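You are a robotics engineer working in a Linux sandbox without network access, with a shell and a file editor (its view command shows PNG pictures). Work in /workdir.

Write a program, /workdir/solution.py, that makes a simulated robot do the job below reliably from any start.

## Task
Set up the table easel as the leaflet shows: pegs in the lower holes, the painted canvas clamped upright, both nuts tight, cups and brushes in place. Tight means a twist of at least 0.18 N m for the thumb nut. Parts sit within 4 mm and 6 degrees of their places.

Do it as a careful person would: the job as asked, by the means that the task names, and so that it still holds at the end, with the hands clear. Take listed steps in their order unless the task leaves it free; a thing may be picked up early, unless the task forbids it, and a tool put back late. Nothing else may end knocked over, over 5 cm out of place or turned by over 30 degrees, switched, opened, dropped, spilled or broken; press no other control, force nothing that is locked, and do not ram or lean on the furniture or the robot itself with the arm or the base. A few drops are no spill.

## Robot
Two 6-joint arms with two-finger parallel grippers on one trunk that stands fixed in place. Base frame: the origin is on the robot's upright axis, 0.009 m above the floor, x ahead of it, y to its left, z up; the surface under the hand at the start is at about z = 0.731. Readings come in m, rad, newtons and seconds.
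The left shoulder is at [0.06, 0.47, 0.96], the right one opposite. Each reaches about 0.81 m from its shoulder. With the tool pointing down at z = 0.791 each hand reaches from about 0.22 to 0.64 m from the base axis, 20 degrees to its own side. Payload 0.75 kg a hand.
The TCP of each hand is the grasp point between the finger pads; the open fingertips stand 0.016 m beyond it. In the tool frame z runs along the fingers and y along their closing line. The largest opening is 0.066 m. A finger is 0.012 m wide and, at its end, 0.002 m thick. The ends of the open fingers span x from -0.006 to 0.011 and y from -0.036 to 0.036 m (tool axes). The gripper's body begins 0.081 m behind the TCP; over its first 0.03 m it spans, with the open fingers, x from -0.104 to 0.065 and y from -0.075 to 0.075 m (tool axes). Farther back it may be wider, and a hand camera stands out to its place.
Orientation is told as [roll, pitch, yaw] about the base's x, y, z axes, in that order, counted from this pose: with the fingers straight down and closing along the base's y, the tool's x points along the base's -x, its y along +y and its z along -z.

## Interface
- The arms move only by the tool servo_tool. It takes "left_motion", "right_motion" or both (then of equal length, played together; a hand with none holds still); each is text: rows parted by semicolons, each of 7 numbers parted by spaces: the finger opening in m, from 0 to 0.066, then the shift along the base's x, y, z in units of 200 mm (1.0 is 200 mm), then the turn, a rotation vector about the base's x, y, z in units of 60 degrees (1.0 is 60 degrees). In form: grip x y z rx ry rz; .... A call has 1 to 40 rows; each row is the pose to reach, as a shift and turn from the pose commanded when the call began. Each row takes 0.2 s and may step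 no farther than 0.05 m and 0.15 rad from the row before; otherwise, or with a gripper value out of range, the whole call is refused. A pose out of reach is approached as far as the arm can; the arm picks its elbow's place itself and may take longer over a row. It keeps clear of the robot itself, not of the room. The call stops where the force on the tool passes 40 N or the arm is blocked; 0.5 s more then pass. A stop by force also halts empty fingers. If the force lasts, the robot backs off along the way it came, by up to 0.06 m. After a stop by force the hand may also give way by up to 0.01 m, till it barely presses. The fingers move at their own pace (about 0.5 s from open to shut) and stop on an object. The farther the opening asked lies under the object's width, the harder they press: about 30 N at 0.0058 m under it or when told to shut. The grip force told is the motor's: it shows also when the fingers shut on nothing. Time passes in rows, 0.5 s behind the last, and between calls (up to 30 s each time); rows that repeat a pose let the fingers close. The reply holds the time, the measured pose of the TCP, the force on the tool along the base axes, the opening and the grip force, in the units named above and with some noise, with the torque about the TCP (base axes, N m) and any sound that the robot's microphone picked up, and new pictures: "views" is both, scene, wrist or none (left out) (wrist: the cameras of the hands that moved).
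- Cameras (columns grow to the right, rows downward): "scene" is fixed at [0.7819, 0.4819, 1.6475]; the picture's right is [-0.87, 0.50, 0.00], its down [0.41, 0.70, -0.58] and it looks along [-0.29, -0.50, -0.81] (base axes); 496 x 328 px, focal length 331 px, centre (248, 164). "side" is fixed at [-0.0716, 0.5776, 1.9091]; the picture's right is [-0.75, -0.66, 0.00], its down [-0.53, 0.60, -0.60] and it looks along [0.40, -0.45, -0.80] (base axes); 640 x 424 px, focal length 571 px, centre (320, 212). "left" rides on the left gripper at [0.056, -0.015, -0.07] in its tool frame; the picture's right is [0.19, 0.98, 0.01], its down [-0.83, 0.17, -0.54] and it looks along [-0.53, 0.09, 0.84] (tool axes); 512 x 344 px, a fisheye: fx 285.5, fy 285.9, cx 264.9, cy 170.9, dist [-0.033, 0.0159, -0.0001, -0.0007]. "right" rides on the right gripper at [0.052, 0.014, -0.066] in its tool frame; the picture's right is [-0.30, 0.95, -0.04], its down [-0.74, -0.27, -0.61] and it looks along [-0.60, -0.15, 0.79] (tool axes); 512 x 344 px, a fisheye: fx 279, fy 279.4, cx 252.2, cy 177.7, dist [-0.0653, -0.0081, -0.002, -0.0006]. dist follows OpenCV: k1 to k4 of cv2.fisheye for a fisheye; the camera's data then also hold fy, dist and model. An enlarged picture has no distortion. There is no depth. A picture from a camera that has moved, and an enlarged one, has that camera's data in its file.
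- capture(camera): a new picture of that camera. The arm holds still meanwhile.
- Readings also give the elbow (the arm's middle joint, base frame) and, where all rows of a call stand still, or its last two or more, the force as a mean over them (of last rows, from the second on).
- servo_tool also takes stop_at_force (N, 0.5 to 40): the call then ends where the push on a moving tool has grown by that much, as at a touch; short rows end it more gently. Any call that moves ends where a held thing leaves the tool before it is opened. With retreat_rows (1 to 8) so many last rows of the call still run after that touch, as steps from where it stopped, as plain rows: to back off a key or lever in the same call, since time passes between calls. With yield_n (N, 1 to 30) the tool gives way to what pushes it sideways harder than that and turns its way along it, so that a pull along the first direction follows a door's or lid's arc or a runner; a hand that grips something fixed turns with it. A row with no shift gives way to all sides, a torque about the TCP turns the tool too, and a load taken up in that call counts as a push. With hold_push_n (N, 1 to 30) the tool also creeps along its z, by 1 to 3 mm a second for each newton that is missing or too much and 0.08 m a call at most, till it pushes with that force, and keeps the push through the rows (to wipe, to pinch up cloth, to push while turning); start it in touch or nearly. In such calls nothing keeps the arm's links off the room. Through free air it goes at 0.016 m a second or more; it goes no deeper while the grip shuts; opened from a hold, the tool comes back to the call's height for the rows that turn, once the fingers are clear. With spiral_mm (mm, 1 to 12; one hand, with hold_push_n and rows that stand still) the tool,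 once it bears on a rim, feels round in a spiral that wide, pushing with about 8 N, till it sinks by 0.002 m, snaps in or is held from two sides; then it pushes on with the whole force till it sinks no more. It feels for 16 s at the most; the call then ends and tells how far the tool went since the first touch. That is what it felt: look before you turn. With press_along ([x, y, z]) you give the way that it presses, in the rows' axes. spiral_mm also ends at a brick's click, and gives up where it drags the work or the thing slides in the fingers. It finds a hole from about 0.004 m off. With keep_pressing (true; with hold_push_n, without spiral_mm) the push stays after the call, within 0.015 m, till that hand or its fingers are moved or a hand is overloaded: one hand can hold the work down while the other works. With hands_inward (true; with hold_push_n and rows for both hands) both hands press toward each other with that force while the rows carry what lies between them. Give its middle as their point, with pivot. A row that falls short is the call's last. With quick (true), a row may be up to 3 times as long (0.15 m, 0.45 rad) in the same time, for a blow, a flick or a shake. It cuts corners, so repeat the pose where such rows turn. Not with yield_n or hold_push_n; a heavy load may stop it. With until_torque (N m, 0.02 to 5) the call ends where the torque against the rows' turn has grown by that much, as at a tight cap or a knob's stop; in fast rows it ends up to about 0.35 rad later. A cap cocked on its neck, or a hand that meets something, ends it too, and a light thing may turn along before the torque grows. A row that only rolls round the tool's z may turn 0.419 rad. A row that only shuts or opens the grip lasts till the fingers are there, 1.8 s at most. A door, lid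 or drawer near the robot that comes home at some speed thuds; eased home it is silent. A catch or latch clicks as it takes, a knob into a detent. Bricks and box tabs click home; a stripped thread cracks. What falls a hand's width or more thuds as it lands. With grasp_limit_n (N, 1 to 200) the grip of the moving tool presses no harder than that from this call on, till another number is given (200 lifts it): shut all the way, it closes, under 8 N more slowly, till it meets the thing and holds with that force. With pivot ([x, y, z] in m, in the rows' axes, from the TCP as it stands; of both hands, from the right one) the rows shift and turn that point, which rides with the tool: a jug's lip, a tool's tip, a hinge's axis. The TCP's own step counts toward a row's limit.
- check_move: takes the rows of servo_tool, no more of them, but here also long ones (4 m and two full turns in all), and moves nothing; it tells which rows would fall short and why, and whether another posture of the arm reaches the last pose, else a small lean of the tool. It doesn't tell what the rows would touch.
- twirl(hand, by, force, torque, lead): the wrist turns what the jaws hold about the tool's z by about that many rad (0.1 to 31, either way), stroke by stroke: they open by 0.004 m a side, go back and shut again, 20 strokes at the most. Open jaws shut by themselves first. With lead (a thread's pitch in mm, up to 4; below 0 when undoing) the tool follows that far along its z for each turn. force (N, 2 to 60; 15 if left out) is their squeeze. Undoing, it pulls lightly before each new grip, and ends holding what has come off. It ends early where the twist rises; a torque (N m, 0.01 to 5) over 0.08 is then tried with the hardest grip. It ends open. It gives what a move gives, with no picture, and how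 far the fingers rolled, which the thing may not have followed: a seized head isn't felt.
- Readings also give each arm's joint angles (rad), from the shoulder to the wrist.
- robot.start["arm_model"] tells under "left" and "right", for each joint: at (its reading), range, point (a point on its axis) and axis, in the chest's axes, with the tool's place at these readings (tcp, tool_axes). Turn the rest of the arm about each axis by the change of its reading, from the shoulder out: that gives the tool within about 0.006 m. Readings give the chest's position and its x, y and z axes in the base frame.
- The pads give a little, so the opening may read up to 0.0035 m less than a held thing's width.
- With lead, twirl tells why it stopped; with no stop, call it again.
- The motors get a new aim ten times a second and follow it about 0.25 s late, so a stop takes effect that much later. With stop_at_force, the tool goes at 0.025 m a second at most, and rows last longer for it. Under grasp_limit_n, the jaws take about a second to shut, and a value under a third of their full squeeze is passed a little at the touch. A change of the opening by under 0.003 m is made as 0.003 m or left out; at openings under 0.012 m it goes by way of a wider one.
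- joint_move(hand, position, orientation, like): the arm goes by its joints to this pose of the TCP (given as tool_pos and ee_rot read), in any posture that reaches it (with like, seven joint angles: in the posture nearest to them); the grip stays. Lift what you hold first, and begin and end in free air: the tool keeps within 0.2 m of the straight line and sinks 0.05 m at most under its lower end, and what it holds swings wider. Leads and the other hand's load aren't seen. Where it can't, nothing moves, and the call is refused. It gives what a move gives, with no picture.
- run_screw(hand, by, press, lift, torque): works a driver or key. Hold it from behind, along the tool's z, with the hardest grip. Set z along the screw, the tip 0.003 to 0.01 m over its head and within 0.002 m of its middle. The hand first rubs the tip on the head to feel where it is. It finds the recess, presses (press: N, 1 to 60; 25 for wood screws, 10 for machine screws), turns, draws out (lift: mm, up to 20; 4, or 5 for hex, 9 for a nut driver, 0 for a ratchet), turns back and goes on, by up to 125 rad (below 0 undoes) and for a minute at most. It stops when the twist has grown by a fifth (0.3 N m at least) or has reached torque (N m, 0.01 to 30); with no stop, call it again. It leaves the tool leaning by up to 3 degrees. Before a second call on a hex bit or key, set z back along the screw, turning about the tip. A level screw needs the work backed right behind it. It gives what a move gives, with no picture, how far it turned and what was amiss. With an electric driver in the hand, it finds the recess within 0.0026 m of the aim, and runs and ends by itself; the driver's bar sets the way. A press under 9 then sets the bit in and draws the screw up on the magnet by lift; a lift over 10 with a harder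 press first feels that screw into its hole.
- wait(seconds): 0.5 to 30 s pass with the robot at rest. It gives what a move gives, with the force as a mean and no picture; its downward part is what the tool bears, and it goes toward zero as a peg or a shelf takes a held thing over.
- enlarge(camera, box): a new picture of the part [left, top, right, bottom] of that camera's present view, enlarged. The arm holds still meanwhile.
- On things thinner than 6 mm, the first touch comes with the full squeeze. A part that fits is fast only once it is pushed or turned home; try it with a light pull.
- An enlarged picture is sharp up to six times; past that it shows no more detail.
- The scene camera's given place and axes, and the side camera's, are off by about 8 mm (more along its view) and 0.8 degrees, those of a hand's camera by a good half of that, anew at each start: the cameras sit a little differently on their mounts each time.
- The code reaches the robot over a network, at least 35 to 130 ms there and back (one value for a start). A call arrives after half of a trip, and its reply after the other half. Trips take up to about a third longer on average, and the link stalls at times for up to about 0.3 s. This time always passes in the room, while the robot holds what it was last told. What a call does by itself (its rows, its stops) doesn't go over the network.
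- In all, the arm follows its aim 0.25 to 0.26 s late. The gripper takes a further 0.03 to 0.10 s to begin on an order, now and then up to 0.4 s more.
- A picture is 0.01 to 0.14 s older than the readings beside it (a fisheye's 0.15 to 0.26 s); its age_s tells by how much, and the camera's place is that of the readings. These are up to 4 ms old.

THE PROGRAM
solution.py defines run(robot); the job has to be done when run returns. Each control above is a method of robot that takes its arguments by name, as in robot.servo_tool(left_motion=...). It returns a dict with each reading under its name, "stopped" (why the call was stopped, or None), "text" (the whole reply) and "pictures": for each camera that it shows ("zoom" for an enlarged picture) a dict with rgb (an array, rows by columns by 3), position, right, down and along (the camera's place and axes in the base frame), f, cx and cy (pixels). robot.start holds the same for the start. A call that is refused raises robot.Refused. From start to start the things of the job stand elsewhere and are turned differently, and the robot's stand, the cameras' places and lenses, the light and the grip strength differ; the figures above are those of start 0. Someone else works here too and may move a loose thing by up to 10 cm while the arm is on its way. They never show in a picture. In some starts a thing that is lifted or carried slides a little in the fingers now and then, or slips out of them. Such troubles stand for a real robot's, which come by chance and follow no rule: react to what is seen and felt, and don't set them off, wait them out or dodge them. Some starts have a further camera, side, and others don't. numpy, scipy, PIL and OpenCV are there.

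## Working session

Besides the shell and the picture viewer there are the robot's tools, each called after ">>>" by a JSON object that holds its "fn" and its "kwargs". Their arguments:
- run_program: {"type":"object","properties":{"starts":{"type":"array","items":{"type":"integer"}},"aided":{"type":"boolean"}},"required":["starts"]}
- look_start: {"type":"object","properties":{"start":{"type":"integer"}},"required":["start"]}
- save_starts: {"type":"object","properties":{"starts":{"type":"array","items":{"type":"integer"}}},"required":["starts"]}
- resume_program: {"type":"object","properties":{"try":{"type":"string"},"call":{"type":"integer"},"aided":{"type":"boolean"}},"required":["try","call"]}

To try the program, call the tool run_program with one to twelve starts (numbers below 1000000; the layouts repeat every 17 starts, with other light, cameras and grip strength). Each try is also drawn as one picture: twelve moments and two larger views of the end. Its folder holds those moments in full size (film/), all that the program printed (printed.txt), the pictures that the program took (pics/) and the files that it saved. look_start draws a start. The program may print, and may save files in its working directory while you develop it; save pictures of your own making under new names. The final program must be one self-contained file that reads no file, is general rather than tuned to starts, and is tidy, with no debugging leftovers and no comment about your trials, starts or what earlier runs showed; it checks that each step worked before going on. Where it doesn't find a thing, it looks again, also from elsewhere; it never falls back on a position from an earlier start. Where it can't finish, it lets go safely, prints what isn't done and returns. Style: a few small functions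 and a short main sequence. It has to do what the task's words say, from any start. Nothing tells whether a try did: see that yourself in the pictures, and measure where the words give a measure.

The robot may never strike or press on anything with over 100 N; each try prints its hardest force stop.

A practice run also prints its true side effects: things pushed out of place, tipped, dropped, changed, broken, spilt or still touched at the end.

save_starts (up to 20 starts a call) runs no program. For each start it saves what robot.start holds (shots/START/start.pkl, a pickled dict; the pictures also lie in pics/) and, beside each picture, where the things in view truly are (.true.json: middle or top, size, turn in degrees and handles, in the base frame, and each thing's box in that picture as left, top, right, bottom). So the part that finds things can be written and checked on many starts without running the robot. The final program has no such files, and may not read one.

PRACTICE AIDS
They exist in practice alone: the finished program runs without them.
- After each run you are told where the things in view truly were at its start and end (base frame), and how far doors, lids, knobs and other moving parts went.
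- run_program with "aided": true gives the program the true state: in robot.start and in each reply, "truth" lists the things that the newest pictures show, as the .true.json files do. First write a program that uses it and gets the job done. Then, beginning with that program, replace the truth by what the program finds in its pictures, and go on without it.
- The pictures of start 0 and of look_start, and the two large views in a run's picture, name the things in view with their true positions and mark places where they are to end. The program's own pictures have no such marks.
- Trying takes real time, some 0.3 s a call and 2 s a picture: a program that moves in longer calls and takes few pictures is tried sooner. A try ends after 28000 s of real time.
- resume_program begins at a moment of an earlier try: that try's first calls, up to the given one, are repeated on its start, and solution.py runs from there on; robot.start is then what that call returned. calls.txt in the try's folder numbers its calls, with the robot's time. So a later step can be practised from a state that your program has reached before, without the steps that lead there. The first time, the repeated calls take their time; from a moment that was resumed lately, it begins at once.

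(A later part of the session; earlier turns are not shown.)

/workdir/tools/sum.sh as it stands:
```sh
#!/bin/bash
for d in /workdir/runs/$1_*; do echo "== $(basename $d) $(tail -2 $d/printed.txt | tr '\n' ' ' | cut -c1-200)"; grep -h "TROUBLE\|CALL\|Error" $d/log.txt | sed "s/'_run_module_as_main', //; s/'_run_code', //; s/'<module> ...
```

```bash
cd /workdir; tools/sum.sh 052 150 22
```

```text
== 052_start10 0 upright ok ; 1 upright ok ; 2 cross rail FAILED the cross rail is not to be found; 13 yellow brush ok dropped; 14 green brush ok dropped; fitted 4 [1127 t2398 cpu991] MB 415 
  TROUBLE [277 t519 cpu103] (the left arm did not get through,) [put_in, set_down, line_up, go]
  TROUBLE [383 t758 cpu234] (the cross rail is not to be found,) [loose_part, look_for]
  TROUBLE [493 t1010 cpu365] (the cross rail is not to be found,) [loose_part, look_for]
  TROUBLE [603 t1266 cpu506] (the cross rail is not to be found,) [loose_part, look_for]
  TROUBLE [709 t1516 cpu646] (the cross rail is not to be found,) [loose_part, look_for]
  TROUBLE [734 t1563 cpu648] (the right arm did not get through,) [put_in, set_down, line_up, go]
  TROUBLE [785 t1676 cpu714] (the yellow brush has gone,) [put_in, fetch, locate]
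  TROUBLE [883 t1865 cpu766] (the right arm did not get through,) [put_in, set_down, line_up, go]
  TROUBLE [930 t1976 cpu805] (the green brush has gone,) [put_in, fetch, locate]
  TROUBLE [976 t2089 cpu868] (the green brush has gone,) [put_in, fetch, locate]
  TROUBLE [1023 t2200 cpu932] (the green brush has gone,) [put_in, fetch, locate]
== 052_start13 0 upright ok ; 1 upright FAILED the upright is not where it should be; 13 yellow brush ok dropped; 14 green brush ok dropped; 15 blue brush ok dropped; fitted 4 [838 t1597 cpu450] MB 590 
  TROUBLE [129 t291 cpu82] (the upright is not where it should be,) [put_in, fetch, take, update]
  TROUBLE [177 t365 cpu87] (the upright sticks,) [put_in, set_down, run]
CALL 239 servo_tool [heard: thud]
  TROUBLE [240 t454 cpu93] (the left arm did not get through,) [put_in, set_down, line_up, go]
  TROUBLE [322 t653 cpu217] (the upright is not where it should be,) [put_in, set_down, line_up, update_hold, update]
  TROUBLE [337 t684 cpu224] (the upright is not where it should be,) [put_in, set_down, line_up, update_hold, update]
  TROUBLE [351 t712 cpu230] (the upright is not where it should be,) [put_in, set_down, line_up, update_hold, update]
  TROUBLE [366 t744 cpu235] (the upright is not where it should be,) [put_in, set_down, line_up, update_hold, update]
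CALL 373 servo_tool [heard: thud, thud, thud]
CALL 374 servo_tool [heard: thud, thud]
  TROUBLE [405 t818 cpu241] (the right arm did not get through,) [put_in, set_down, line_up, go]
CALL 624 servo_tool [heard: thud]
  TROUBLE [625 t1202 cpu306] (the right arm did not get through,) [put_in, set_down, line_up, go]
  TROUBLE [756 t1443 cpu387] (the right arm did not get through,) [put_in, set_down, line_up, go]
== 052_start15 0 upright ok dropped; 1 upright ok dropped; 2 cross rail ok ; 3 peg ok ; 4 peg ok ; 5 ledge ok dropped; 6 canvas ok ; 7 clamp ok dropped; 8 head rail ok ; 9 nut FAILED it found no way there; nothing m
  TROUBLE [190 t387 cpu95] (the upright sticks,) [put_in, set_down, run]
  TROUBLE [196 t396 cpu95] (the left arm did not get through,) [put_in, set_down, line_up, go]
  TROUBLE [209 t416 cpu99] (the upright is not where it should be,) [put_in, set_down, line_up, update_hold, update]
  TROUBLE [273 t523 cpu109] (the right arm did not get through,) [put_in, set_down, line_up, go]
  TROUBLE [337 t681 cpu202] (the upright is not where it should be,) [put_in, fetch, take, update]
  TROUBLE [348 t704 cpu211] (the upright is not where it should be,) [put_in, fetch, update_hold, update]
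  TROUBLE [651 t1199 cpu261] (the left arm did not get through,) [put_in, fetch, go]
  TROUBLE [855 t1566 cpu346] (the left arm did not get through,) [put_in, fetch, go]
  TROUBLE [905 t1683 cpu428] (the clamp is not where it should be,) [put_in, fetch, take, update]
  TROUBLE [1056 t1942 cpu454] (the right arm did not get through,) [put_in, fetch, set_down, go]
CALL 1136 servo_tool [heard: thud]
  TROUBLE [1137 t2139 cpu540] (the right arm did not get through,) [put_in, fetch, go]
  TROUBLE [1180 t2237 cpu590] (no hand can get the nut to its place,) [put_in, fetch, make_room]
CALL 1265 servo_tool [heard: thud]
  TROUBLE [1266 t2372 cpu596] (the right arm did not get through,) [put_in, set_down, line_up, go]
CALL 1375 servo_tool [heard: thud]
  TROUBLE [1376 t2569 cpu648] (the right arm did not get through,) [put_in, fetch, set_down, go]
  TROUBLE [1527 t2856 cpu730] (the cup sticks,) [put_in, set_down, run]
  TROUBLE [1587 t2928 cpu734] (the cup sticks,) [put_in, set_down, run]
  TROUBLE [1697 t3063 cpu746] (the cup does not sit right,) [put_in, confirm]
  TROUBLE [1732 t3118 cpu753] (the cup is not where it should be,) [put_in, set_down, line_up, update_hold, update]
== 052_start2 0 upright ok ; 1 upright ok ; 2 cross rail ok dropped; 3 peg ok ; 4 peg ok ; 5 ledge FAILED the ledge is not where it should be; 11 cup ok dropped; 12 cup ok dropped; 14 green brush ok dropped; fitted
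  TROUBLE [225 t408 cpu88] (the upright sticks,) [put_in, set_down, run]
CALL 282 servo_tool [heard: thud]
  TROUBLE [283 t502 cpu99] (the left arm did not get through,) [put_in, set_down, line_up, go]
  TROUBLE [389 t738 cpu231] (the cross rail is not to be found,) [loose_part, look_for]
  TROUBLE [430 t842 cpu293] (the cross rail has gone,) [put_in, fetch, locate]
  TROUBLE [536 t1070 cpu434] (the cross rail is not to be found,) [loose_part, look_for]
  TROUBLE [750 t1466 cpu512] (the peg is not where it should be,) [put_in, fetch, take, update]
  TROUBLE [830 t1590 cpu529] (the left arm did not get through,) [put_in, fetch, go]
  TROUBLE [877 t1705 cpu625] (the ledge is not where it should be,) [put_in, fetch, update_hold, update]
  TROUBLE [888 t1731 cpu634] (the ledge is not where it should be,) [put_in, fetch, update_hold, update]
  TROUBLE [898 t1757 cpu643] (the ledge is not where it should be,) [put_in, fetch, update_hold, update]
  TROUBLE [909 t1783 cpu652] (the ledge is not where it should be,) [put_in, fetch, update_hold, update]
  TROUBLE [934 t1828 cpu655] (the right arm did not get through,) [put_in, fetch, set_down, go]
  TROUBLE [1049 t2036 cpu706] (the right arm did not get through,) [put_in, fetch, set_down, go]
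  TROUBLE [1176 t2271 cpu756] (the right arm did not get through,) [put_in, set_down, line_up, go]
== 052_start3 0 upright FAILED the upright is not where it should be; 11 cup ok dropped; 12 cup ok dropped; 13 yellow brush ok dropped; 14 green brush ok dropped; fitted 4 [737 t1353 cpu270] MB 421 
  TROUBLE [151 t319 cpu82] (the left arm did not get through,) [put_in, set_down, line_up, go]
  TROUBLE [164 t339 cpu85] (the upright is not where it should be,) [put_in, set_down, line_up, update_hold, update]
  TROUBLE [177 t365 cpu90] (the upright is not where it should be,) [put_in, set_down, line_up, update_hold, update]
  TROUBLE [192 t393 cpu96] (the upright is not where it should be,) [put_in, set_down, line_up, update_hold, update]
CALL 197 servo_tool [heard: thud]
  TROUBLE [205 t419 cpu101] (the upright is not where it should be,) [put_in, set_down, line_up, update_hold, update]
  TROUBLE [242 t486 cpu104] (the right arm did not get through,) [put_in, set_down, line_up, go]
CALL 367 servo_tool [heard: thud]
  TROUBLE [368 t714 cpu148] (the right arm did not get through,) [put_in, set_down, line_up, go]
  TROUBLE [497 t923 cpu170] (the right arm did not get through,) [put_in, set_down, line_up, go]
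  TROUBLE [629 t1158 cpu224] (the right arm did not get through,) [put_in, set_down, line_up, go]
== 052_start8 0 upright FAILED the upright is not where it should be; 12 cup FAILED the cup is not to be found; 14 green brush ok dropped; fitted 1 [866 t1748 cpu696] MB 418 
  TROUBLE [155 t322 cpu85] (the right arm did not get through,) [put_in, set_down, line_up, go]
  TROUBLE [168 t343 cpu89] (the upright is not where it should be,) [put_in, set_down, line_up, update_hold, update]
CALL 175 servo_tool [heard: thud, thud]
  TROUBLE [182 t369 cpu95] (the upright is not where it should be,) [put_in, set_down, line_up, update_hold, update]
  TROUBLE [196 t396 cpu99] (the upright is not where it should be,) [put_in, set_down, line_up, update_hold, update]
  TROUBLE [210 t422 cpu105] (the upright is not where it should be,) [put_in, set_down, line_up, update_hold, update]
  TROUBLE [232 t472 cpu110] (the cup has gone,) [put_in, fetch, locate]
  TROUBLE [341 t708 cpu244] (the cup is not to be found,) [loose_part, look_for]
  TROUBLE [452 t955 cpu380] (the cup is not to be found,) [loose_part, look_for]
  TROUBLE [561 t1193 cpu514] (the cup is not to be found,) [loose_part, look_for]
  TROUBLE [670 t1433 cpu640] (the cup is not to be found,) [loose_part, look_for]
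  TROUBLE [701 t1476 cpu644] (the right arm did not get through,) [put_in, set_down, line_up, go]
  TROUBLE [777 t1586 cpu659] (the green brush has not stayed in its place,) [put_in, confirm, misplacement]
```

```bash
cd /workdir; sed -n '/STEP 0/,/Traceback/p' runs/052_start3/log.txt | cut -c1-190 | head -50
```

```text
STEP 0 upright [120 t244 cpu80]
    0 locate upright moved [ 0.4  0.2 -0.5  0.   0.3 -0.9] sup 0.77 833 0.79
  plan [128 t285 cpu81] upright 1.02 left pad [ 0. -6. 65.] z [ 0.   -0.74 -0.67] y [-1. -0. -0.] seat
    0 take upright moved [ 0.1 -0.3 -0.3  0.  -0.  -0. ] sup 0.91 245 0.93
  plan [144 t309 cpu81] upright 0.21 left pad [ 0. -6. 65.] z [ 0.   -0.74 -0.67] y [-1. -0. -0.] seat
    0 find_base base moved [ 0.4  0.4  0.   0.   0.  -0.1] sup 0.97 814 0.99
DROPPED upright [0.53 0.06 0.07] [151 t319 cpu82]
  TROUBLE [151 t319 cpu82] ('the left arm did not get through',) ['run', 'install', 'put_in', 'set_down', 'line_up', 'go']
  plan [151 t319 cpu82] upright 0.21 left pad [ 0. -6. 65.] z [ 0.   -0.74 -0.67] y [-1. -0. -0.] seat
    0 find_base base moved [ 0.2 -0.1 -0.  -0.   0.  -0. ] sup 0.93 795 0.96
    1 update_hold upright moved [ 15.7   1.3  -1.2  -0.4 -18.8  -0. ] sup 0.41 49 0.58
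  TROUBLE [164 t339 cpu85] ('the upright is not where it should be',) ['install', 'put_in', 'set_down', 'line_up', 'update_hold', 'update']
  plan [164 t339 cpu85] upright 0.21 left pad [ 0. -6. 65.] z [ 0.   -0.74 -0.67] y [-1. -0. -0.] seat
    2 find_base base moved [-2.   0.1  0.  -0.   0.  -0.3] sup 0.32 703 0.32
    2 find_base base moved [-0.  -0.1  0.   0.   0.   0.1] sup 0.9 707 0.91
    3 update_hold upright moved [ 32.6   2.7  -3.3   2.8 -29.8  -0.4] sup 0.26 68 0.44
  TROUBLE [177 t365 cpu90] ('the upright is not where it should be',) ['install', 'put_in', 'set_down', 'line_up', 'update_hold', 'update']
  plan [177 t365 cpu90] upright 0.21 left pad [ 0. -6. 65.] z [ 0.   -0.74 -0.67] y [-1. -0. -0.] seat
    4 find_base base moved [-0.5 -0.2 -0.   0.   0.  -0.6] sup 0.28 817 0.28
    4 find_base base moved [ 0.  0.  0. -0. -0. -0.] sup 0.95 763 0.97
    5 update_hold upright moved [ 12.7   4.3  -0.1   2.3 -10.9  -0.2] sup 0.34 71 0.47
  TROUBLE [192 t393 cpu96] ('the upright is not where it should be',) ['install', 'put_in', 'set_down', 'line_up', 'update_hold', 'update']
  plan [192 t393 cpu96] upright 0.22 left pad [ 0. -6. 65.] z [ 0.   -0.74 -0.67] y [-1. -0. -0.] seat
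    6 find_base base moved [-1.5 -0.4  0.   0.  -0.  -0.3] sup 0.33 611 0.36
    6 find_base base moved [-0.2 -0.1  0.   0.   0.   0.1] sup 0.88 670 0.87
CALL 197 servo_tool ['heard: thud']
    7 update_hold upright moved [-6.3  0.9  7.9 -1.2  4.3 -0.3] sup 0.3 139 0.43
  TROUBLE [205 t419 cpu101] ('the upright is not where it should be',) ['install', 'put_in', 'set_down', 'line_up', 'update_hold', 'update']
Traceback (most recent call last):
STEP 0 cup [212 t438 cpu101]
    7 locate cup moved [-1.2  0.1  0.3  0.4  0.6 -4.9] sup 0.94 176 0.98
  plan [220 t454 cpu102] cup 0.64 right pad [ 1.  0. 24.] z [ 0.21  0.   -0.98] y [0. 1. 0.] seat
    7 take cup moved [-0.2  0.   0.4  0.  -0.   0. ] sup 0.91 96 0.96
  plan [235 t472 cpu103] cup 0.41 right pad [ 1.  0. 24.] z [ 0.21  0.   -0.98] y [0. 1. 0.] seat
    8 find_base base moved [-1.3 -0.9  0.  -0.   0.  -0.1] sup 0.23 663 0.23
    8 find_base base moved [ 0.9 -0.3  0.  -0.  -0.  -0. ] sup 0.9 629 0.92
DROPPED cup [ 0.39 -0.23  0.05] [242 t486 cpu104]
  TROUBLE [242 t486 cpu104] ('the right arm did not get through',) ['run', 'install', 'put_in', 'set_down', 'line_up', 'go']
STATE l1 call 242 time 485.5
  TRUTH 1 [([0.383, -0.285, 0.768], 32.0, 90, [-0.006, 0.038]), ([0.42, -0.451, 0.764], -45.0, 0, [-0.007, 0.031])]
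STATE d1 call 263 time 518.0
  likeliest cup (True,) 0.83 [ 376. -270.  768.] 34 tilt 89
    8 locate cup moved [ 0.4 -0.2 -0.2  0.8 -1.1 -0.3] sup 0.93 132 0.96
  plan [269 t557 cpu141] cup 4.48 right pad [ 3.  0. 26.] z [ 0.95  0.   -0.31] y [0. 1. 0.] ('stand', [0.09, -0.056, 0.02])
    8 take cup moved [ 0.1  0.1  0.1 -0.  -0.  -0. ] sup 0.87 62 0.92
  plan [285 t578 cpu142] cup 3.07 right pad [ 3.  0. 26.] z [ 0.95  0.   -0.31] y [0. 1. 0.] ('stand', [0.09, -0.056, 0.02])
    sink [0. 0.] 0 [-0.3 -0.8  3.4] -> [-0.8  0.6  0.8] [0.4 0.6 0.1] F [ 1. -5. 10.] w 32.9 13.0 [291 t590 cpu143]
    8 locate cup moved [-0.3  0.3  0.5 -0.   0.  -0.4] sup 0.94 142 0.98
  plan [300 t602 cpu143] cup 0.6 right pad [ 0.  0. 24.] z [ 0.  0. -1.] y [0. 1. 0.] seat
    8 take cup moved [ 0.1  0.3 -0.2  0.  -0.   0. ] sup 0.83 39 0.95
```

```bash
cd /workdir; grep -l "slipped\|left the\|leaves\|lost" runs/0[34]*/log.txt | tr '\n' ' '; echo; for f in runs/04[0-5]_*/log.txt; do grep -H "slipped\|CALL" $f | cut -c1-210 | head -4; done | head -50; ls -d runs/04[0-5]_* | wc -l
```

```text
runs/033_start0/log.txt runs/041_start14/log.txt runs/043_start5/log.txt runs/043_start7/log.txt runs/044_start11/log.txt runs/045_start11/log.txt runs/045_start14/log.txt runs/045_start16/log.txt runs/045_start7/log.txt 
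runs/040_start0/log.txt:CALL 858 servo_tool  [('stopped', 'stopped in row 15 (left hand): the torque grew by the amount asked; the commanded pose is now the measured one'), ('time_s', 1440.7), ("left joints all
runs/040_start0/log.txt:CALL 865 servo_tool  [('stopped', 'stopped in row 6 (left hand): the torque grew by the amount asked; the commanded pose is now the measured one'), ('time_s', 1450.0), ("left joints allo
runs/040_start0/log.txt:CALL 872 servo_tool  [('stopped', 'stopped in row 6 (left hand): the torque grew by the amount asked; the commanded pose is now the measured one'), ('time_s', 1458.6), ("left joints allo
runs/040_start0/log.txt:CALL 879 servo_tool  [('stopped', 'stopped in row 6 (left hand): the torque grew by the amount asked; the commanded pose is now the measured one'), ('time_s', 1467.5), ("left joints allo
runs/041_start14/log.txt:CALL 257 servo_tool ['stopped in row 5 (left hand): the held thing left the tool; the commanded pose is now the measured one']
runs/041_start14/log.txt:  TROUBLE [257 t453 cpu81] ('the cross rail has slipped from the fingers',) ['<module>', 'run', 'install', 'fetch', 'take', 'check_hold']
runs/043_start1/log.txt:CALL 290 servo_tool ['heard: thud']
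runs/043_start5/log.txt:CALL 979 servo_tool ['stopped in row 18 (left hand): the held thing left the tool; the commanded pose is now the measured one']
runs/043_start7/log.txt:CALL 588 servo_tool ['stopped in row 5 (left hand): the held thing left the tool; the commanded pose is now the measured one']
runs/043_start7/log.txt:  TROUBLE [588 t915 cpu115] ('the ledge has slipped from the fingers',) ['<module>', 'run', 'install', 'fetch', 'take', 'check_hold']
runs/043_start7/log.txt:CALL 627 servo_tool ['heard: thud, thud, thud, thud', 'stopped in row 17 (left hand): the held thing left the tool; the commanded pose is now the measured one']
runs/044_start11/log.txt:CALL 713 servo_tool ['stopped in row 3 (right hand): the held thing left the tool; the commanded pose is now the measured one']
runs/045_start1/log.txt:CALL 155 servo_tool ['stops so far: 1', 'stopped in row 6 (right hand): the arm was blocked; the commanded pose is now the measured one']
runs/045_start1/log.txt:CALL 161 servo_tool ['stops so far: 2', 'stopped in row 4 (right hand): the arm was blocked; the commanded pose is now the measured one']
runs/045_start11/log.txt:CALL 867 servo_tool ['stopped in row 5 (right hand): the held thing left the tool; the commanded pose is now the measured one']
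runs/045_start11/log.txt:  TROUBLE [867 t1443 cpu158] ('the nut has slipped from the fingers',) ['<module>', 'run', 'install', 'fetch', 'take', 'check_hold']
runs/045_start14/log.txt:CALL 659 servo_tool ['heard: thud', 'stopped in row 12 (left hand): the held thing left the tool; the commanded pose is now the measured one']
runs/045_start16/log.txt:CALL 518 servo_tool ['heard: thud', 'stopped in row 12 (right hand): the held thing left the tool; the commanded pose is now the measured one']
runs/045_start16/log.txt:CALL 960 servo_tool ['stopped in row 2 (right hand): the held thing left the tool; the commanded pose is now the measured one']
runs/045_start7/log.txt:CALL 1073 servo_tool ['stopped in row 15 (right hand): the held thing left the tool; the commanded pose is now the measured one']
29
```

```bash
cd /workdir; for s in 2 10; do echo == $s; grep -h "DROPPED\|TRUTH\|likeliest.*True\|search.*moved" runs/052_start$s/log.txt | cut -c1-170 | head -32; done
```

```text
== 2
DROPPED cross rail [0.47 0.28 0.23] [283 t502 cpu99]
  TRUTH 1 [([0.402, 0.324, 0.764], -60.0, 180, [0.021, 0.035])]
  likeliest cross rail (True,) 0.61 [341. 122. 784.] -88 tilt 77
    10 search cross rail moved [  2.1 -16.7   2.1   1.1  -9.8  -1.2] sup 0.42 280 0.41
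    11 search cross rail moved [ 2.6 -4.5  2.7 -2.2 -0.   1.8] sup 0.48 299 0.42
  TRUTH 2 [([0.402, 0.324, 0.764], -60.0, 180, [0.021, 0.035])]
  likeliest cross rail (True,) 0.49 [461. 218. 757.] 119 tilt 1
    12 search cross rail moved [ 0.4  0.6 -0.5  0.9 -0.4  0.1] sup 0.39 480 0.4
    13 search cross rail moved [ -1.5   5.1 -36.5 -10.5  31.5 -15.6] sup 0.4 47 0.45
  TRUTH 3 [([0.402, 0.324, 0.764], -60.0, 180, [0.021, 0.035])]
  likeliest cross rail (True,) 0.51 [429. 337. 721.] -61 tilt 80
    14 search cross rail moved [ 1.   1.1 -0.  -0.1  0.1  0.2] sup 0.63 44 0.48
    14 search cross rail moved [ -2.1  -8.4   2.8  16.9 -27.1   0.1] sup 0.76 34 0.66
  TRUTH 4 [([0.402, 0.324, 0.764], -60.0, 180, [0.021, 0.035])]
  likeliest cross rail (True,) 0.59 [461. 218. 756.] 119 tilt 1
    16 search cross rail moved [ 0.2 -0.2  0.1  0.1 -0.7 -0.2] sup 0.38 522 0.4
    17 search cross rail moved [-0.2 -0.1  0.1  0.1 -0.3 -0.3] sup 0.38 522 0.4
  TRUTH 5 [([0.402, 0.324, 0.764], -60.0, 180, [0.021, 0.035])]
  likeliest cross rail (True,) 0.6 [ 591. -207.  773.] 95 tilt 95
    18 search cross rail moved [ 2.2  3.4  1.4 -1.1  0.3 -0.8] sup 0.55 53 0.51
    19 search cross rail moved [-0.9 -4.2 -7.8 44.6 -1.8  0.1] sup 0.57 92 0.61
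  TRUTH 6 [([0.402, 0.324, 0.764], -60.0, 180, [0.021, 0.035])]
  likeliest cross rail (True,) 0.95 [402. 322. 757.] 119 tilt 0
DROPPED ledge [0.46 0.24 0.22] [830 t1590 cpu529]
  TRUTH 7 [([0.496, 0.226, 0.758], -4.0, 147, [-0.0, 0.044])]
  likeliest ledge (True,) 0.84 [496. 231. 766.] 176 tilt 147
DROPPED cup [ 0.34 -0.12  0.05] [934 t1828 cpu655]
  TRUTH 8 [([0.33, -0.168, 0.761], 92.0, 33, [-0.001, 0.051]), ([0.355, -0.318, 0.755], 149.0, 0, [-0.0, 0.038])]
  likeliest cup (True,) 0.86 [ 328. -159.  745.] -7 tilt 33
DROPPED cup [ 0.37 -0.21  0.08] [1049 t2036 cpu706]
  TRUTH 9 [([0.366, 0.19, 0.767], 54.0, 8, [0.009, 0.054]), ([0.379, -0.23, 0.755], -139.0, 0, [-0.0, 0.038])]
  likeliest cup (True,) 0.74 [ 377. -231.  736.] -10 tilt 2
== 10
    0 search cup moved [ 0.3  0.5 -0.5  0.3 -0.6 -1. ] sup 0.92 154 0.96
DROPPED cross rail [0.4  0.16 0.16] [277 t519 cpu103]
  TRUTH 1 [([0.371, 0.196, 0.768], -95.0, 1, [0.019, 0.035])]
  likeliest cross rail (True,) 0.57 [364.  78. 762.] 85 tilt 0
    8 search cross rail moved [ 0.1  0.2  0.1 -0.1  0.  -0. ] sup 0.41 357 0.42
    9 search cross rail moved [-0.4  0.   0.1 -0.  -0.1 -0.4] sup 0.41 356 0.42
  TRUTH 2 [([0.371, 0.196, 0.768], -95.0, 1, [0.019, 0.035])]
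  likeliest cross rail (True,) 0.61 [361. 222. 761.] 86 tilt 91
    10 search cross rail moved [-0.3  5.3  1.5  2.5  0.2  0.8] sup 0.53 203 0.52
    11 search cross rail moved [ 0.2  0.2 -0.1 -0.2 -0.5 -0.1] sup 0.53 202 0.52
  TRUTH 3 [([0.371, 0.196, 0.768], -95.0, 1, [0.019, 0.035])]
  likeliest cross rail (True,) 0.64 [512. 257. 754.] -70 tilt 95
    12 search cross rail moved [ 0.3  5.3 -0.4  1.6  5.8 -1. ] sup 0.52 158 0.55
    13 search cross rail moved [-0.3 -0.4 -0.5 -0.5  0.7  0.1] sup 0.57 159 0.59
  TRUTH 4 [([0.371, 0.196, 0.768], -95.0, 1, [0.019, 0.035])]
  likeliest cross rail (True,) 0.7 [348. -85. 730.] 94 tilt 81
    14 search cross rail moved [ 0.3 -0.2 -0.1  0.2  0.1  0. ] sup 0.43 16 0.55
    15 search cross rail moved [ 0.1  0.1 -0.  -0.   0.8 -0. ] sup 0.47 10 0.58
  TRUTH 5 [([0.371, 0.196, 0.768], -95.0, 1, [0.019, 0.035])]
  likeliest cross rail (True,) 0.49 [364.  78. 761.] 85 tilt 1
    16 search cross rail moved [-0.3  0.   0.4 -0.5 -0.7 -0.4] sup 0.44 419 0.46
    17 search cross rail moved [ 10.    2.4 -19.6  -1.4   5.7   1.3] sup 0.52 46 0.55
  TRUTH 6 [([0.371, 0.196, 0.768], -95.0, 1, [0.019, 0.035])]
  likeliest cross rail (True,) 0.67 [344. -85. 738.] 91 tilt 88
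    18 search cross rail moved [ 4.9 -0.7 -2.4  6.4  2.4  5.4] sup 0.48 26 0.55
    19 search cross rail moved [-5.6 12.8 -0.  -3.6  9.4  1.8] sup 0.62 21 0.68
  TRUTH 7 [([0.371, 0.196, 0.768], -95.0, 1, [0.019, 0.035])]
  likeliest cross rail (True,) 0.54 [404. 244. 741.] -90 tilt 84
    20 search cross rail moved [ 1.4  8.6 -2.7  1.5  0.5 -0.3] sup 0.46 108 0.47
    21 search cross rail moved [-0.  -1.3 -7.2  3.2 -3.1 -2.2] sup 0.62 52 0.56
  TRUTH 8 [([0.371, 0.196, 0.768], -95.0, 1, [0.019, 0.035])]
  likeliest cross rail (True,) 0.57 [356. -71. 760.] -87 tilt 119
```

```bash
cd /workdir; cat src/d_vision.py; sed -n '/^class View/,$p' src/a_geometry.py
```

```text
# ---------------------------------------------------------------- seeing

ON_TABLE = [0.005, 0.005, 1e-5, 1e-5, 1e-5, 0.03]
FINGER_SECTIONS = [(16, -6.5, 9.5, 0, 1.5), (-26, -22, 21, 2.5, 20), (-36, -27, 30, 3.5, 24), (-48, -28, 29, 4.5, 26),
                   (-66, -22, 22, 6, 27)]       # z, least and greatest x, least and greatest y from the pad


def mask_fingers(view, mount):
    """Mark the hand's own fingers and the picture's dark rim as showing nothing."""
    tool = view.pose @ inverse(mount)
    for side in (1, -1):
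        rings = [np.array([(x, side * (y + view.opening / 2 / MM), z + 1.5) for x in (x0 - 1.5, x1 + 1.5) for y in (y0 - 1.5, y1 + 1.5)])
                 for z, x0, x1, y0, y1 in FINGER_SECTIONS]
        for near, far in zip(rings, rings[1:]):
            pixels = view.pixels(carry(tool, np.linspace(near, far, 6).reshape(-1, 3) * MM))
            cv2.fillConvexPoly(view.free, cv2.convexHull(np.clip(pixels, -3e4, 3e4).astype(np.int32)), 0)
    view.free[:3] = view.free[-3:] = view.free[:, :3] = view.free[:, -3:] = 0
    if view.dist is not None:
        off = norm(np.dstack(np.meshgrid(*map(np.arange, view.size))) - view.centre)
        view.free[off > 0.88 * view.focus[0]] = 0


def seen_edges(view, shape, at, covers=()):
    """The shape's edge points that a view shows, in the shape's frame: point, tangent, dark side, weight."""
    eye = view.pose[:3, 3]
    edges = shape.outline(carry(inverse(at), eye))
    world = carry(at, edges[0])
    keep = view.shows(view.pixels(world))
    for cover, where, grow in [(shape, at, -0.3 * MM), *((s, p, 1.5 * MM) for s, p in covers)]:
        keep[keep] = ~cover.hides(carry(inverse(where), eye), carry(inverse(where), world[keep]), grow)
    return [column[keep] for column in edges]


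def match_edges(view, shape, at, reach, covers):
    """For each edge point the nearest strong edge across it: point, pixel, normal, weight, clearness, px per m."""
    point, tangent, dark, weight = seen_edges(view, shape, at, covers)
    pixel = view.pixels(carry(at, point))
    along = unit(view.pixels(carry(at, point + tangent * 1e-4)) - pixel)
    normal = along[:, ::-1] * (-1, 1)
    darker = np.sign(((view.pixels(carry(at, point + dark * 1e-4)) - pixel) * normal).sum(1))
    scale = view.focus[0] / np.median(norm(carry(at, point) - view.pose[:3, 3])) if len(point) else 1.0
    span = max(reach * scale, 3.0)
    step = span / 10
    across = np.arange(-11, 12) * step
    line = pixel[:, None] + across[:, None] * normal[:, None]
    image = view.blurred(0.7 * step)
    tones = sum(sample(image, line + k * max(1.5, step) * along[:, None]) for k in (-1, 0, 1)) / 3
    slope = (tones[:, 2:] - tones[:, :-2]) / (2 * min(step, 1)) / (tones.mean((1, 2), keepdims=True) + 12)
    strength = norm(slope) * np.where(darker[:, None] * slope.sum(2) > 0, 0.1, 1)
    peak = np.zeros(strength.shape, bool)
    peak[:, 1:-1] = (strength[:, 1:-1] >= strength[:, :-2]) & (strength[:, 1:-1] >= strength[:, 2:])
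    best = np.clip((np.sqrt(strength) * peak * np.exp(-(across[1:-1] / span) ** 2)).argmax(1), 1, 19)
    each = np.arange(len(best))
    before, top, after = strength[each, best - 1], strength[each, best], strength[each, best + 1]
    offset = across[best + 1] + step * np.clip((before - after) / (2 * (before - 2 * top + after) - 1e-9), -1, 1)
    clear = np.minimum(top / 0.05, 1) ** 2 * peak[each, best]
    return point, pixel + offset[:, None] * normal, normal, weight, clear, scale


class Fit:
    """A shape's pose fitted to the edges in some views, and how well they bear it out.

    spread gives how far it may lie from the guess (3 shifts, 3 turns) in the axes of frame.
    With a slack of 1 each camera may shift as far as its place is in doubt."""

    def __init__(self, views, shape, guess, spread, frame=None, covers=(), reach=8 * MM, slack=1e-6):
        self.frame, self.blunt = squared(guess if frame is None else frame), shape.blunt
        in_frame = squared(inverse(self.frame) @ guess)
        prior = np.linalg.inv(block_diag(np.diag(spread) ** 2, *(slack * view.doubt for view in views)))
        self.values, self.pose = np.zeros(len(prior)), guess
        for span in reach * np.array([1, 1, 0.7, 0.5, 0.35, 0.25, 0.15]):
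            matches = [match_edges(view, shape, self.seen_by(view, k), span, covers) for k, view in enumerate(views)]
            for _ in range(3):
                parts = [self.errors(view, k, matches[k], span) for k, view in enumerate(views)]
                miss, slope, weight, close = map(np.concatenate, zip(*parts))
                knowledge = slope.T @ (slope * weight[:, None])
                self.values -= np.linalg.solve(knowledge + prior, slope.T @ (weight * miss) + prior @ self.values)
                self.pose = self.frame @ nudged(np.eye(4), self.values[:6]) @ in_frame
        self.knowledge, self.count = knowledge[:6, :6], len(close)
        self.support = close.sum() / (self.count + 8)
        shares = np.concatenate([match[3] for match in matches])
        self.merit = close @ shares / (shares.sum() + 2)        # like support, but short edges count as much as long ones

    def seen_by(self, view, index):
        return shifted(self.pose, view.pose[:3, :3] @ self.values[6 + 3 * index:9 + 3 * index])

    def errors(self, view, index, match, span):
        point, pixel, normal, weight, clear, scale = match
        world = carry(self.seen_by(view, index), point)
        here = view.pixels(world + np.vstack([np.zeros(3), np.eye(3) * 1e-5])[:, None])
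        miss = ((here[0] - pixel) * normal).sum(1)
        by_shift = ((here[1:] - here[0]) * normal).sum(2).T / 1e-5
        slope = np.zeros((len(point), len(self.values)))
        slope[:, :3] = by_shift @ self.frame[:3, :3]
        slope[:, 3:6] = np.cross(carry(inverse(self.frame), world), slope[:, :3])
        slope[:, 6 + 3 * index:9 + 3 * index] = by_shift @ view.pose[:3, :3]
        noise = max(0.3 * span * scale, 0.5)
        close = (abs(miss) < max(0.8, self.blunt * scale)) * np.minimum(3 * clear, 1)
        return miss, slope, weight * clear / (1 + (miss / noise) ** 2) ** 2 / (2 * noise) ** 2, close


def chroma(tones):
    """Colours apart from their brightness: how much redder than green, and how much greener than blue."""
    return -np.diff(np.log(tones + 12))


def likeness(colour, tint):
    """From 0 to 1: how far colours depart from the mat's in the way that the tint does."""
    along, across = colour @ tint, colour @ (tint[1], -tint[0])
    return np.clip((along - 0.6 * abs(across)) / np.dot(tint, tint), 0, 1)


def storey(points):
    return np.round(points[:, 2] / 0.007) * 0.007


class Grid:
    """A level raster over the table on which the evidence of several views is gathered."""

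    def __init__(self, views, low, high, step):
        self.views, self.step, self.levels = views, step, {}
        self.places = np.stack(np.meshgrid(*(np.arange(a, b, step) for a, b in zip(low, high)), indexing="ij"), -1)

    def evidence(self, height):
        """At a height: level edges (cosine and sine of twice their normal's angle), plumb edges and colour."""
        if height not in self.levels:
            points = np.insert(self.places, 2, height, 2)
            total = np.zeros(points.shape[:2] + (6,), np.float32)
            for view in self.views:
                cells = 8 * np.argwhere(view.shows(view.pixels(points[::8, ::8])))
                if len(cells):
                    area = tuple(slice(max(a - 8, 0), b + 8) for a, b in zip(cells.min(0), cells.max(0)))
                    total[area] += self.from_above(view, points[area])
            self.levels[height] = total[..., :5] / (total[..., 5:] + 0.3)
        return self.levels[height]

    def from_above(self, view, points):
        pixels, sight = view.pixels(points), points - view.pose[:3, 3]
        shown = cv2.erode(view.shows(pixels).astype(np.uint8), np.ones((3, 3)))
        scale = view.focus[0] / np.median(norm(sight))
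        flat = cv2.GaussianBlur(sample(view.blurred(0.5 * self.step * scale), pixels), (0, 0), 0.7)
        slope = (cv2.Sobel(flat, -1, 0, 1) + 1j * cv2.Sobel(flat, -1, 1, 0)) / (8 * flat.mean(2, keepdims=True) + 100)
        square = (slope ** 2).sum(2)
        edge = square / (abs(square) + 0.05 ** 2)
        plumb = -(edge * np.exp(-2j * np.arctan2(sight[..., 1], sight[..., 0]))).real
        return np.dstack([edge.real, edge.imag, plumb, chroma(flat) - view.cast, shown]) * shown[..., None]

    def mean_round(self, terms, yaw):
        """For each place the mean of some fields over spots round it. A term is (field, spots, weights)."""
        total = 0
        for field, spots, weights in terms:
            cells = np.round(spots[:, :2] @ turn(-Z * yaw)[:2, :2] / self.step).astype(int)
            kernel = np.zeros(2 * abs(cells).max(0) + 1, np.float32)
            np.add.at(kernel, tuple((cells + abs(cells).max(0)).T), weights(yaw))
            total = total + cv2.filter2D(np.float32(field), -1, kernel, borderType=cv2.BORDER_CONSTANT)
        return total / sum(len(spots) for _, spots, _ in terms)

    def edge_terms(self, shape, floor):
        point, tangent = shape.outline(Z * 9)[:2]
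        level = (abs(tangent[:, 2]) < 0.3) & ~shape.hides(Z * 9, point)
        plumb = shape.rows[abs(shape.rows[:, 5]) > 0.99, :3]
        if len(plumb) > 4 * level.sum():
            field = np.mean([self.evidence(floor + height)[..., 2] for height in np.unique(storey(plumb))[3::4]], 0)
            return [(field, plumb, lambda yaw: 1)]
        terms = []
        for height in np.unique(storey(point[level])):
            here = level & (storey(point) == height)
            angle = np.arctan2(tangent[here, 1], tangent[here, 0])
            if here.sum() > 0.15 * level.sum():
                terms += [(self.evidence(floor + height)[..., k], point[here], lambda yaw, a=angle, f=wave: -2 * f(2 * (a + yaw)))
                          for k, wave in enumerate((np.cos, np.sin))]
        return terms

    def match(self, shape, floor, yaws):
        """For each place how well the evidence bears out that the shape stands there, and at which yaw."""
        edges, spots = self.edge_terms(shape, floor), shape.spots
        colours = [(likeness(self.evidence(floor + height)[..., 3:], shape.tint), spots[storey(spots) == height], lambda yaw: 1)
                   for height in np.unique(storey(spots))]
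        best, best_yaw = np.zeros((2,) + self.places.shape[:2])
        for yaw in yaws:
            score = (self.mean_round(edges, yaw) + 0.1) * (self.mean_round(colours, yaw) if colours else 1)
            best, best_yaw = np.maximum(best, score), np.where(score > best, yaw, best_yaw)
        return best, best_yaw

    def peaks(self, scores, count, apart):
        """The cells of the highest scores that lie apart."""
        scores, found = scores.copy(), []
        for _ in range(count):
            found.append(np.unravel_index(scores.argmax(), scores.shape))
            scores[norm(self.places - self.places[found[-1]]) < apart] = -9
        return found


def search_base(view, middle, span, yaws):
    """The best fit of the base in one view, whose camera need not be calibrated yet."""
    grid = Grid([view], middle[:2] - span - 0.17, middle[:2] + span + 0.17, 3.5 * MM)
    near = abs(grid.places - middle[:2]).max(2) < span
    guesses = []
    for floor in middle[2] + np.array([-0.024, -0.012, 0, 0.012, 0.024]):
        scores, best_yaws = grid.match(BASE, floor, yaws)
        cell = grid.peaks(scores * near, 1, 0)[0]
        guesses.append((scores[cell], flat_pose(*grid.places[cell], floor, best_yaws[cell])))
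    guesses = [guess for _, guess in sorted(guesses, key=lambda g: -g[0])[:2]]
    if np.ptp(yaws) > np.pi:
        guesses += [guess @ flat_pose(0, 0, 0, np.pi) for guess in guesses]
    fits = [Fit([view], BASE, guess, [0.02] * 3 + [0.06] * 3, reach=9 * MM) for guess in guesses]
    fits = [Fit([view], BASE, fit.pose, [0.02] * 3 + [0.06] * 3, reach=5 * MM) for fit in fits]
    return max(fits, key=lambda fit: fit.support)


def search_mat(views, middle):
    """The best fit of the mat, on which the given point lies."""
    grid = Grid(views, middle[:2] - (0.35, 0.7), middle[:2] + (0.35, 0.7), 3 * MM)
    near = (abs(grid.places - middle[:2]) < (0.11, 0.25)).all(2)
    fits = []
    for shape in (HOLDERS, MAT):
        scores, yaws = grid.match(shape, middle[2], np.arange(-20, 20, 0.5) * DEG)
        fits += [Fit(views, MAT, flat_pose(*grid.places[cell], middle[2], yaws[cell]), ON_TABLE)
                 for cell in grid.peaks(scores * near, 4, 0.015)]
    return max(fits, key=lambda fit: fit.merit)


def calibrate(arms, sightings, base):
    """Fit both arms' errors and the base's pose to (view, base seen from its camera, knowledge)."""
    expected = np.r_[[0.02] * 3, [0.035] * 3, [0.008] * 3, [0.004] * 3, [0.008] * 3]
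    scatter = np.diag(np.repeat([0.15 * MM, 0.0008], 3) ** 2)
    weights = [np.linalg.cholesky(np.linalg.inv(np.linalg.inv(knowledge + np.eye(6)) + scatter)).T
               for _, _, knowledge in sightings]

    def misses(values):
        for arm, errors in zip(arms, values[6:].reshape(2, 15)):
            arm.correct(errors * expected)
        where = nudged(base, values[:6] * 0.01)
        seen = [weight @ twist_to(np.eye(4), inverse(where) @ view.arm.camera_for(view.told_joints) @ from_camera)
                for (view, from_camera, _), weight in zip(sightings, weights)]
        return np.r_[np.ravel(seen), values[6:], where[:2, 2] / 0.002]

    values = least_squares(misses, np.zeros(36), loss="soft_l1", f_scale=2.0).x
    misses(values)
    return nudged(base, values[:6] * 0.01)
class View:
    """A picture, its lens and the pose of its camera."""

    def __init__(self, picture):
        self.rgb = np.ascontiguousarray(picture["rgb"])
        u, _, v = np.linalg.svd(np.array([picture["right"], picture["down"], picture["along"]]).T)
        self.pose = pose(picture["position"], u @ v)
        self.focus = np.array([picture["f"], picture.get("fy", picture["f"])])
        self.centre = np.array([picture["cx"], picture["cy"]]) - 0.5
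        self.dist = np.array(picture["dist"]) if picture.get("model") == "fisheye" else None
        self.size = np.array(self.rgb.shape[1::-1])
        self.free = np.ones(self.rgb.shape[:2], np.uint8)
        self.cast = np.zeros(2)                             # the mat's colour in this picture
        self.doubt = np.diag([0.25, 0.25, 4]) * MM ** 2     # of the camera's place, in its own axes

    def bend(self, angle):
        return angle * (1 + np.polyval(np.r_[self.dist[::-1], 0], angle ** 2))

    def pixels(self, points):
        local = (np.asarray(points) - self.pose[:3, 3]) @ self.pose[:3, :3]
        if self.dist is None:
            flat = local[..., :2] / np.maximum(local[..., 2:], 1e-6)
        else:
            off = norm(local[..., :2]) + 1e-12
            angle = np.arctan2(off, local[..., 2])
            flat = local[..., :2] * (np.where(angle < 1.2, self.bend(angle), 9) / off)[..., None]
        return flat * self.focus + self.centre

    def rays(self, pixels):
        flat = (np.asarray(pixels, float) - self.centre) / self.focus
        off = norm(flat) + 1e-12
        if self.dist is None:
            angle = np.arctan(off)
        else:
            table = np.linspace(0, 1.3, 600)
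            angle = np.interp(off, self.bend(table), table)
        local = np.concatenate([flat * (np.sin(angle) / off)[..., None], np.cos(angle)[..., None]], -1)
        return local @ self.pose[:3, :3].T

    def blurred(self, sigma):
        return blur(self, round(3 * np.log2(max(sigma / 0.7, 1))))

    def shows(self, pixels):
        return sample(self.free, pixels, cv2.INTER_NEAREST, cv2.BORDER_CONSTANT) > 0


@functools.lru_cache(24)
def blur(view, grade):
    return cv2.GaussianBlur(np.float32(view.rgb), (0, 0), 0.7 * 2 ** (grade / 3))


def sample(image, pixels, how=cv2.INTER_LINEAR, border=cv2.BORDER_REPLICATE):
    """The image's values at an array of (column, row) places."""
    flat = np.clip(pixels, -1e4, 1e4).reshape(-1, 2).astype(np.float32)
    count = len(flat)
    grid = np.resize(flat, (count // 1024 + 1, 1024, 2)) if count else np.zeros((1, 1, 2), np.float32)
    values = cv2.remap(image, grid, None, how, borderMode=border)
    return values.reshape((-1,) + image.shape[2:])[:count].reshape(pixels.shape[:-1] + image.shape[2:])
```

```bash
cd /workdir; cat runs/04[345]_*/log.txt | grep TROUBLE | sed 's/.*\] (/(/; s/\[.*, \(.*\), \(.*\), \(.*\)\]/\1 \2 \3/' | sort | uniq -c | sort -rn | head -40; grep -h update_hold runs/04[345]_*/log.txt | grep moved | awk '{print $(NF-2)}' | sort -n | head -20 | tr '\n' ' '; echo; grep -B3 -A22 "Traceback" runs/052_start15/log.txt | cut -c1-160 | grep -v "~~\|\^^" | head -40
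```

```text
      7 ('no hand can get the upright to its place',) 'install' 'fetch' 'make_room'
      7 ('no hand can get the peg to its place',) 'install' 'fetch' 'make_room'
      7 ("the peg won't sit right in the hand",) 'run' 'install' 'fetch'
      5 ('the upright sticks',) 'install' 'set_down' 'run'
      5 ('the peg is not where it should be',) 'fetch' 'take' 'update'
      5 ('the ledge has gone',) 'install' 'fetch' 'locate'
      4 ('no hand can get the head rail to its place',) 'install' 'fetch' 'make_room'
      3 ('the upright has not stayed in its place',) 'install' 'confirm' 'misplacement'
      3 ('the upright does not sit right',) 'run' 'install' 'confirm'
      3 ('the right arm found no free way',) 'set_down' 'line_up' 'go'
      3 ('the canvas is not to be found',) 'install' 'loose_part' 'look_for'
      3 ('the canvas does not sit right',) 'run' 'install' 'confirm'
      2 ('the upright is not to be found',) 'install' 'loose_part' 'look_for'
      2 ('the peg has gone',) 'install' 'fetch' 'locate'
      2 ('the head rail is not where it should be',) 'set_down' 'line_up' 'update'
      2 ('the canvas has gone',) 'install' 'fetch' 'locate'
      1 ('the upright is not where it should be',) 'set_down' 'line_up' 'update'
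      1 ('the upright is not where it should be',) 'fetch' 'take' 'update'
      1 ('the upright has gone',) 'install' 'fetch' 'locate'
      1 ('the project board is not to be seen',) 'run' 'survey' 'furnish'
      1 ('the peg sticks',) 'install' 'set_down' 'run'
      1 ('the peg sticks',) 'install' 'set_down' 'lower'
      1 ('the peg is not to be found',) 'install' 'loose_part' 'look_for'
      1 ('the nut sticks',) 'install' 'set_down' 'lower'
      1 ('the nut is not where it should be',) 'tighten' '__init__' 'update'
      1 ('the nut has slipped from the fingers',) 'fetch' 'take' 'check_hold'
      1 ('the left arm found no free way',) 'set_down' 'line_up' 'go'
      1 ('the left arm found no free way',) 'install' 'fetch' 'go'
      1 ('the ledge is not where it should be',) 'fetch' 'take' 'update'
      1 ('the ledge has slipped from the fingers',) 'fetch' 'take' 'check_hold'
      1 ('the head rail is not where it should be',) 'fetch' 'take' 'update'
      1 ('the head rail has gone',) 'install' 'fetch' 'locate'
      1 ('the green brush sticks',) 'install' 'set_down' 'run'
      1 ('the fingers missed the ledge',) 'install' 'fetch' 'take'
      1 ('the cup sticks',) 'install' 'set_down' 'run'
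      1 ('the cup has gone',) 'fetch' 'make_room' 'locate'
      1 ('the cup does not sit right',) 'run' 'install' 'confirm'
      1 ('the canvas sticks',) 'install' 'set_down' 'lower'
      1 ('no hand can get the ledge to its place',) 'install' 'fetch' 'make_room'
0.53 0.53 0.6 0.65 0.68 0.69 0.73 0.74 0.74 0.74 0.75 0.76 0.76 0.76 0.76 0.77 0.77 0.77 0.77 0.77 
  plan [1094 t2041 cpu522] nut 4.02 right pad [0. 0. 8.] z [ 0.   -0.31  0.95] y [1. 0. 0.] 69
    45 update_hold nut moved [ 1.5  1.6  0.5 -0.2  0.1  0.6] sup 0.85 84 0.9
    45 take nut moved [ 0.1 -0.6  0.4 -0.   0.  -0. ] sup 0.81 35 0.93
Traceback (most recent call last):
  File "solution.py", line 2338, in run
    try: install(b, seat, 5); print(k, seat.name, 'ok', 'dropped' * (k in DROP['done']), end='; ')
  File "solution.py", line 2241, in wrap
    def wrap(*a, **k): return g(f, *a, **k)
  File "solution.py", line 2281, in _
    k = sum(t.fitted for t in b.things); save(b, f's{k}'); log('STEP', k, seat.name, now()); return f(b, seat, *a)
  File "solution.py", line 2140, in install
    return put_in(bench, loose_part(bench, seat), seat)
  File "solution.py", line 2127, in put_in
    arm, at = fetch(bench, part, seat)
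  File "solution.py", line 2022, in fetch
    take(bench, taker, part, grip, part.pose)
  File "solution.py", line 1753, in take
    arm.settle(goal, goal[:3, 2], PAD, 0.8 * MM, tries=4)
  File "solution.py", line 587, in settle
    self.hop(self.aim_for(joints))
--
    64 find_base base moved [-0.5  0.1  0.   0.   0.   0.4] sup 0.8 345 0.88
    65 update_hold cup moved [-0.1 -0.5 -5.4 -1.5  0.2  0. ] sup 0.47 139 0.56
  TROUBLE [1732 t3118 cpu753] ('the cup is not where it should be',) ['install', 'put_in', 'set_down', 'line_up', 'update_hold', 'update']
Traceback (most recent call last):
  File "solution.py", line 2338, in run
    try: install(b, seat, 5); print(k, seat.name, 'ok', 'dropped' * (k in DROP['done']), end='; ')
  File "solution.py", line 2241, in wrap
    def wrap(*a, **k): return g(f, *a, **k)
  File "solution.py", line 2281, in _
    k = sum(t.fitted for t in b.things); save(b, f's{k}'); log('STEP', k, seat.name, now()); return f(b, seat, *a)
  File "solution.py", line 2143, in install
    return put_in(bench, loose_part(bench, seat), seat)
  File "solution.py", line 2128, in put_in
    set_down(bench, arm, part, seat, at)
  File "solution.py", line 1868, in set_down
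    at = line_up(bench, arm, part, seat, at)
  File "solution.py", line 1795, in line_up
    update_hold(bench, part, views)
  File "solution.py", line 1735, in update_hold
```

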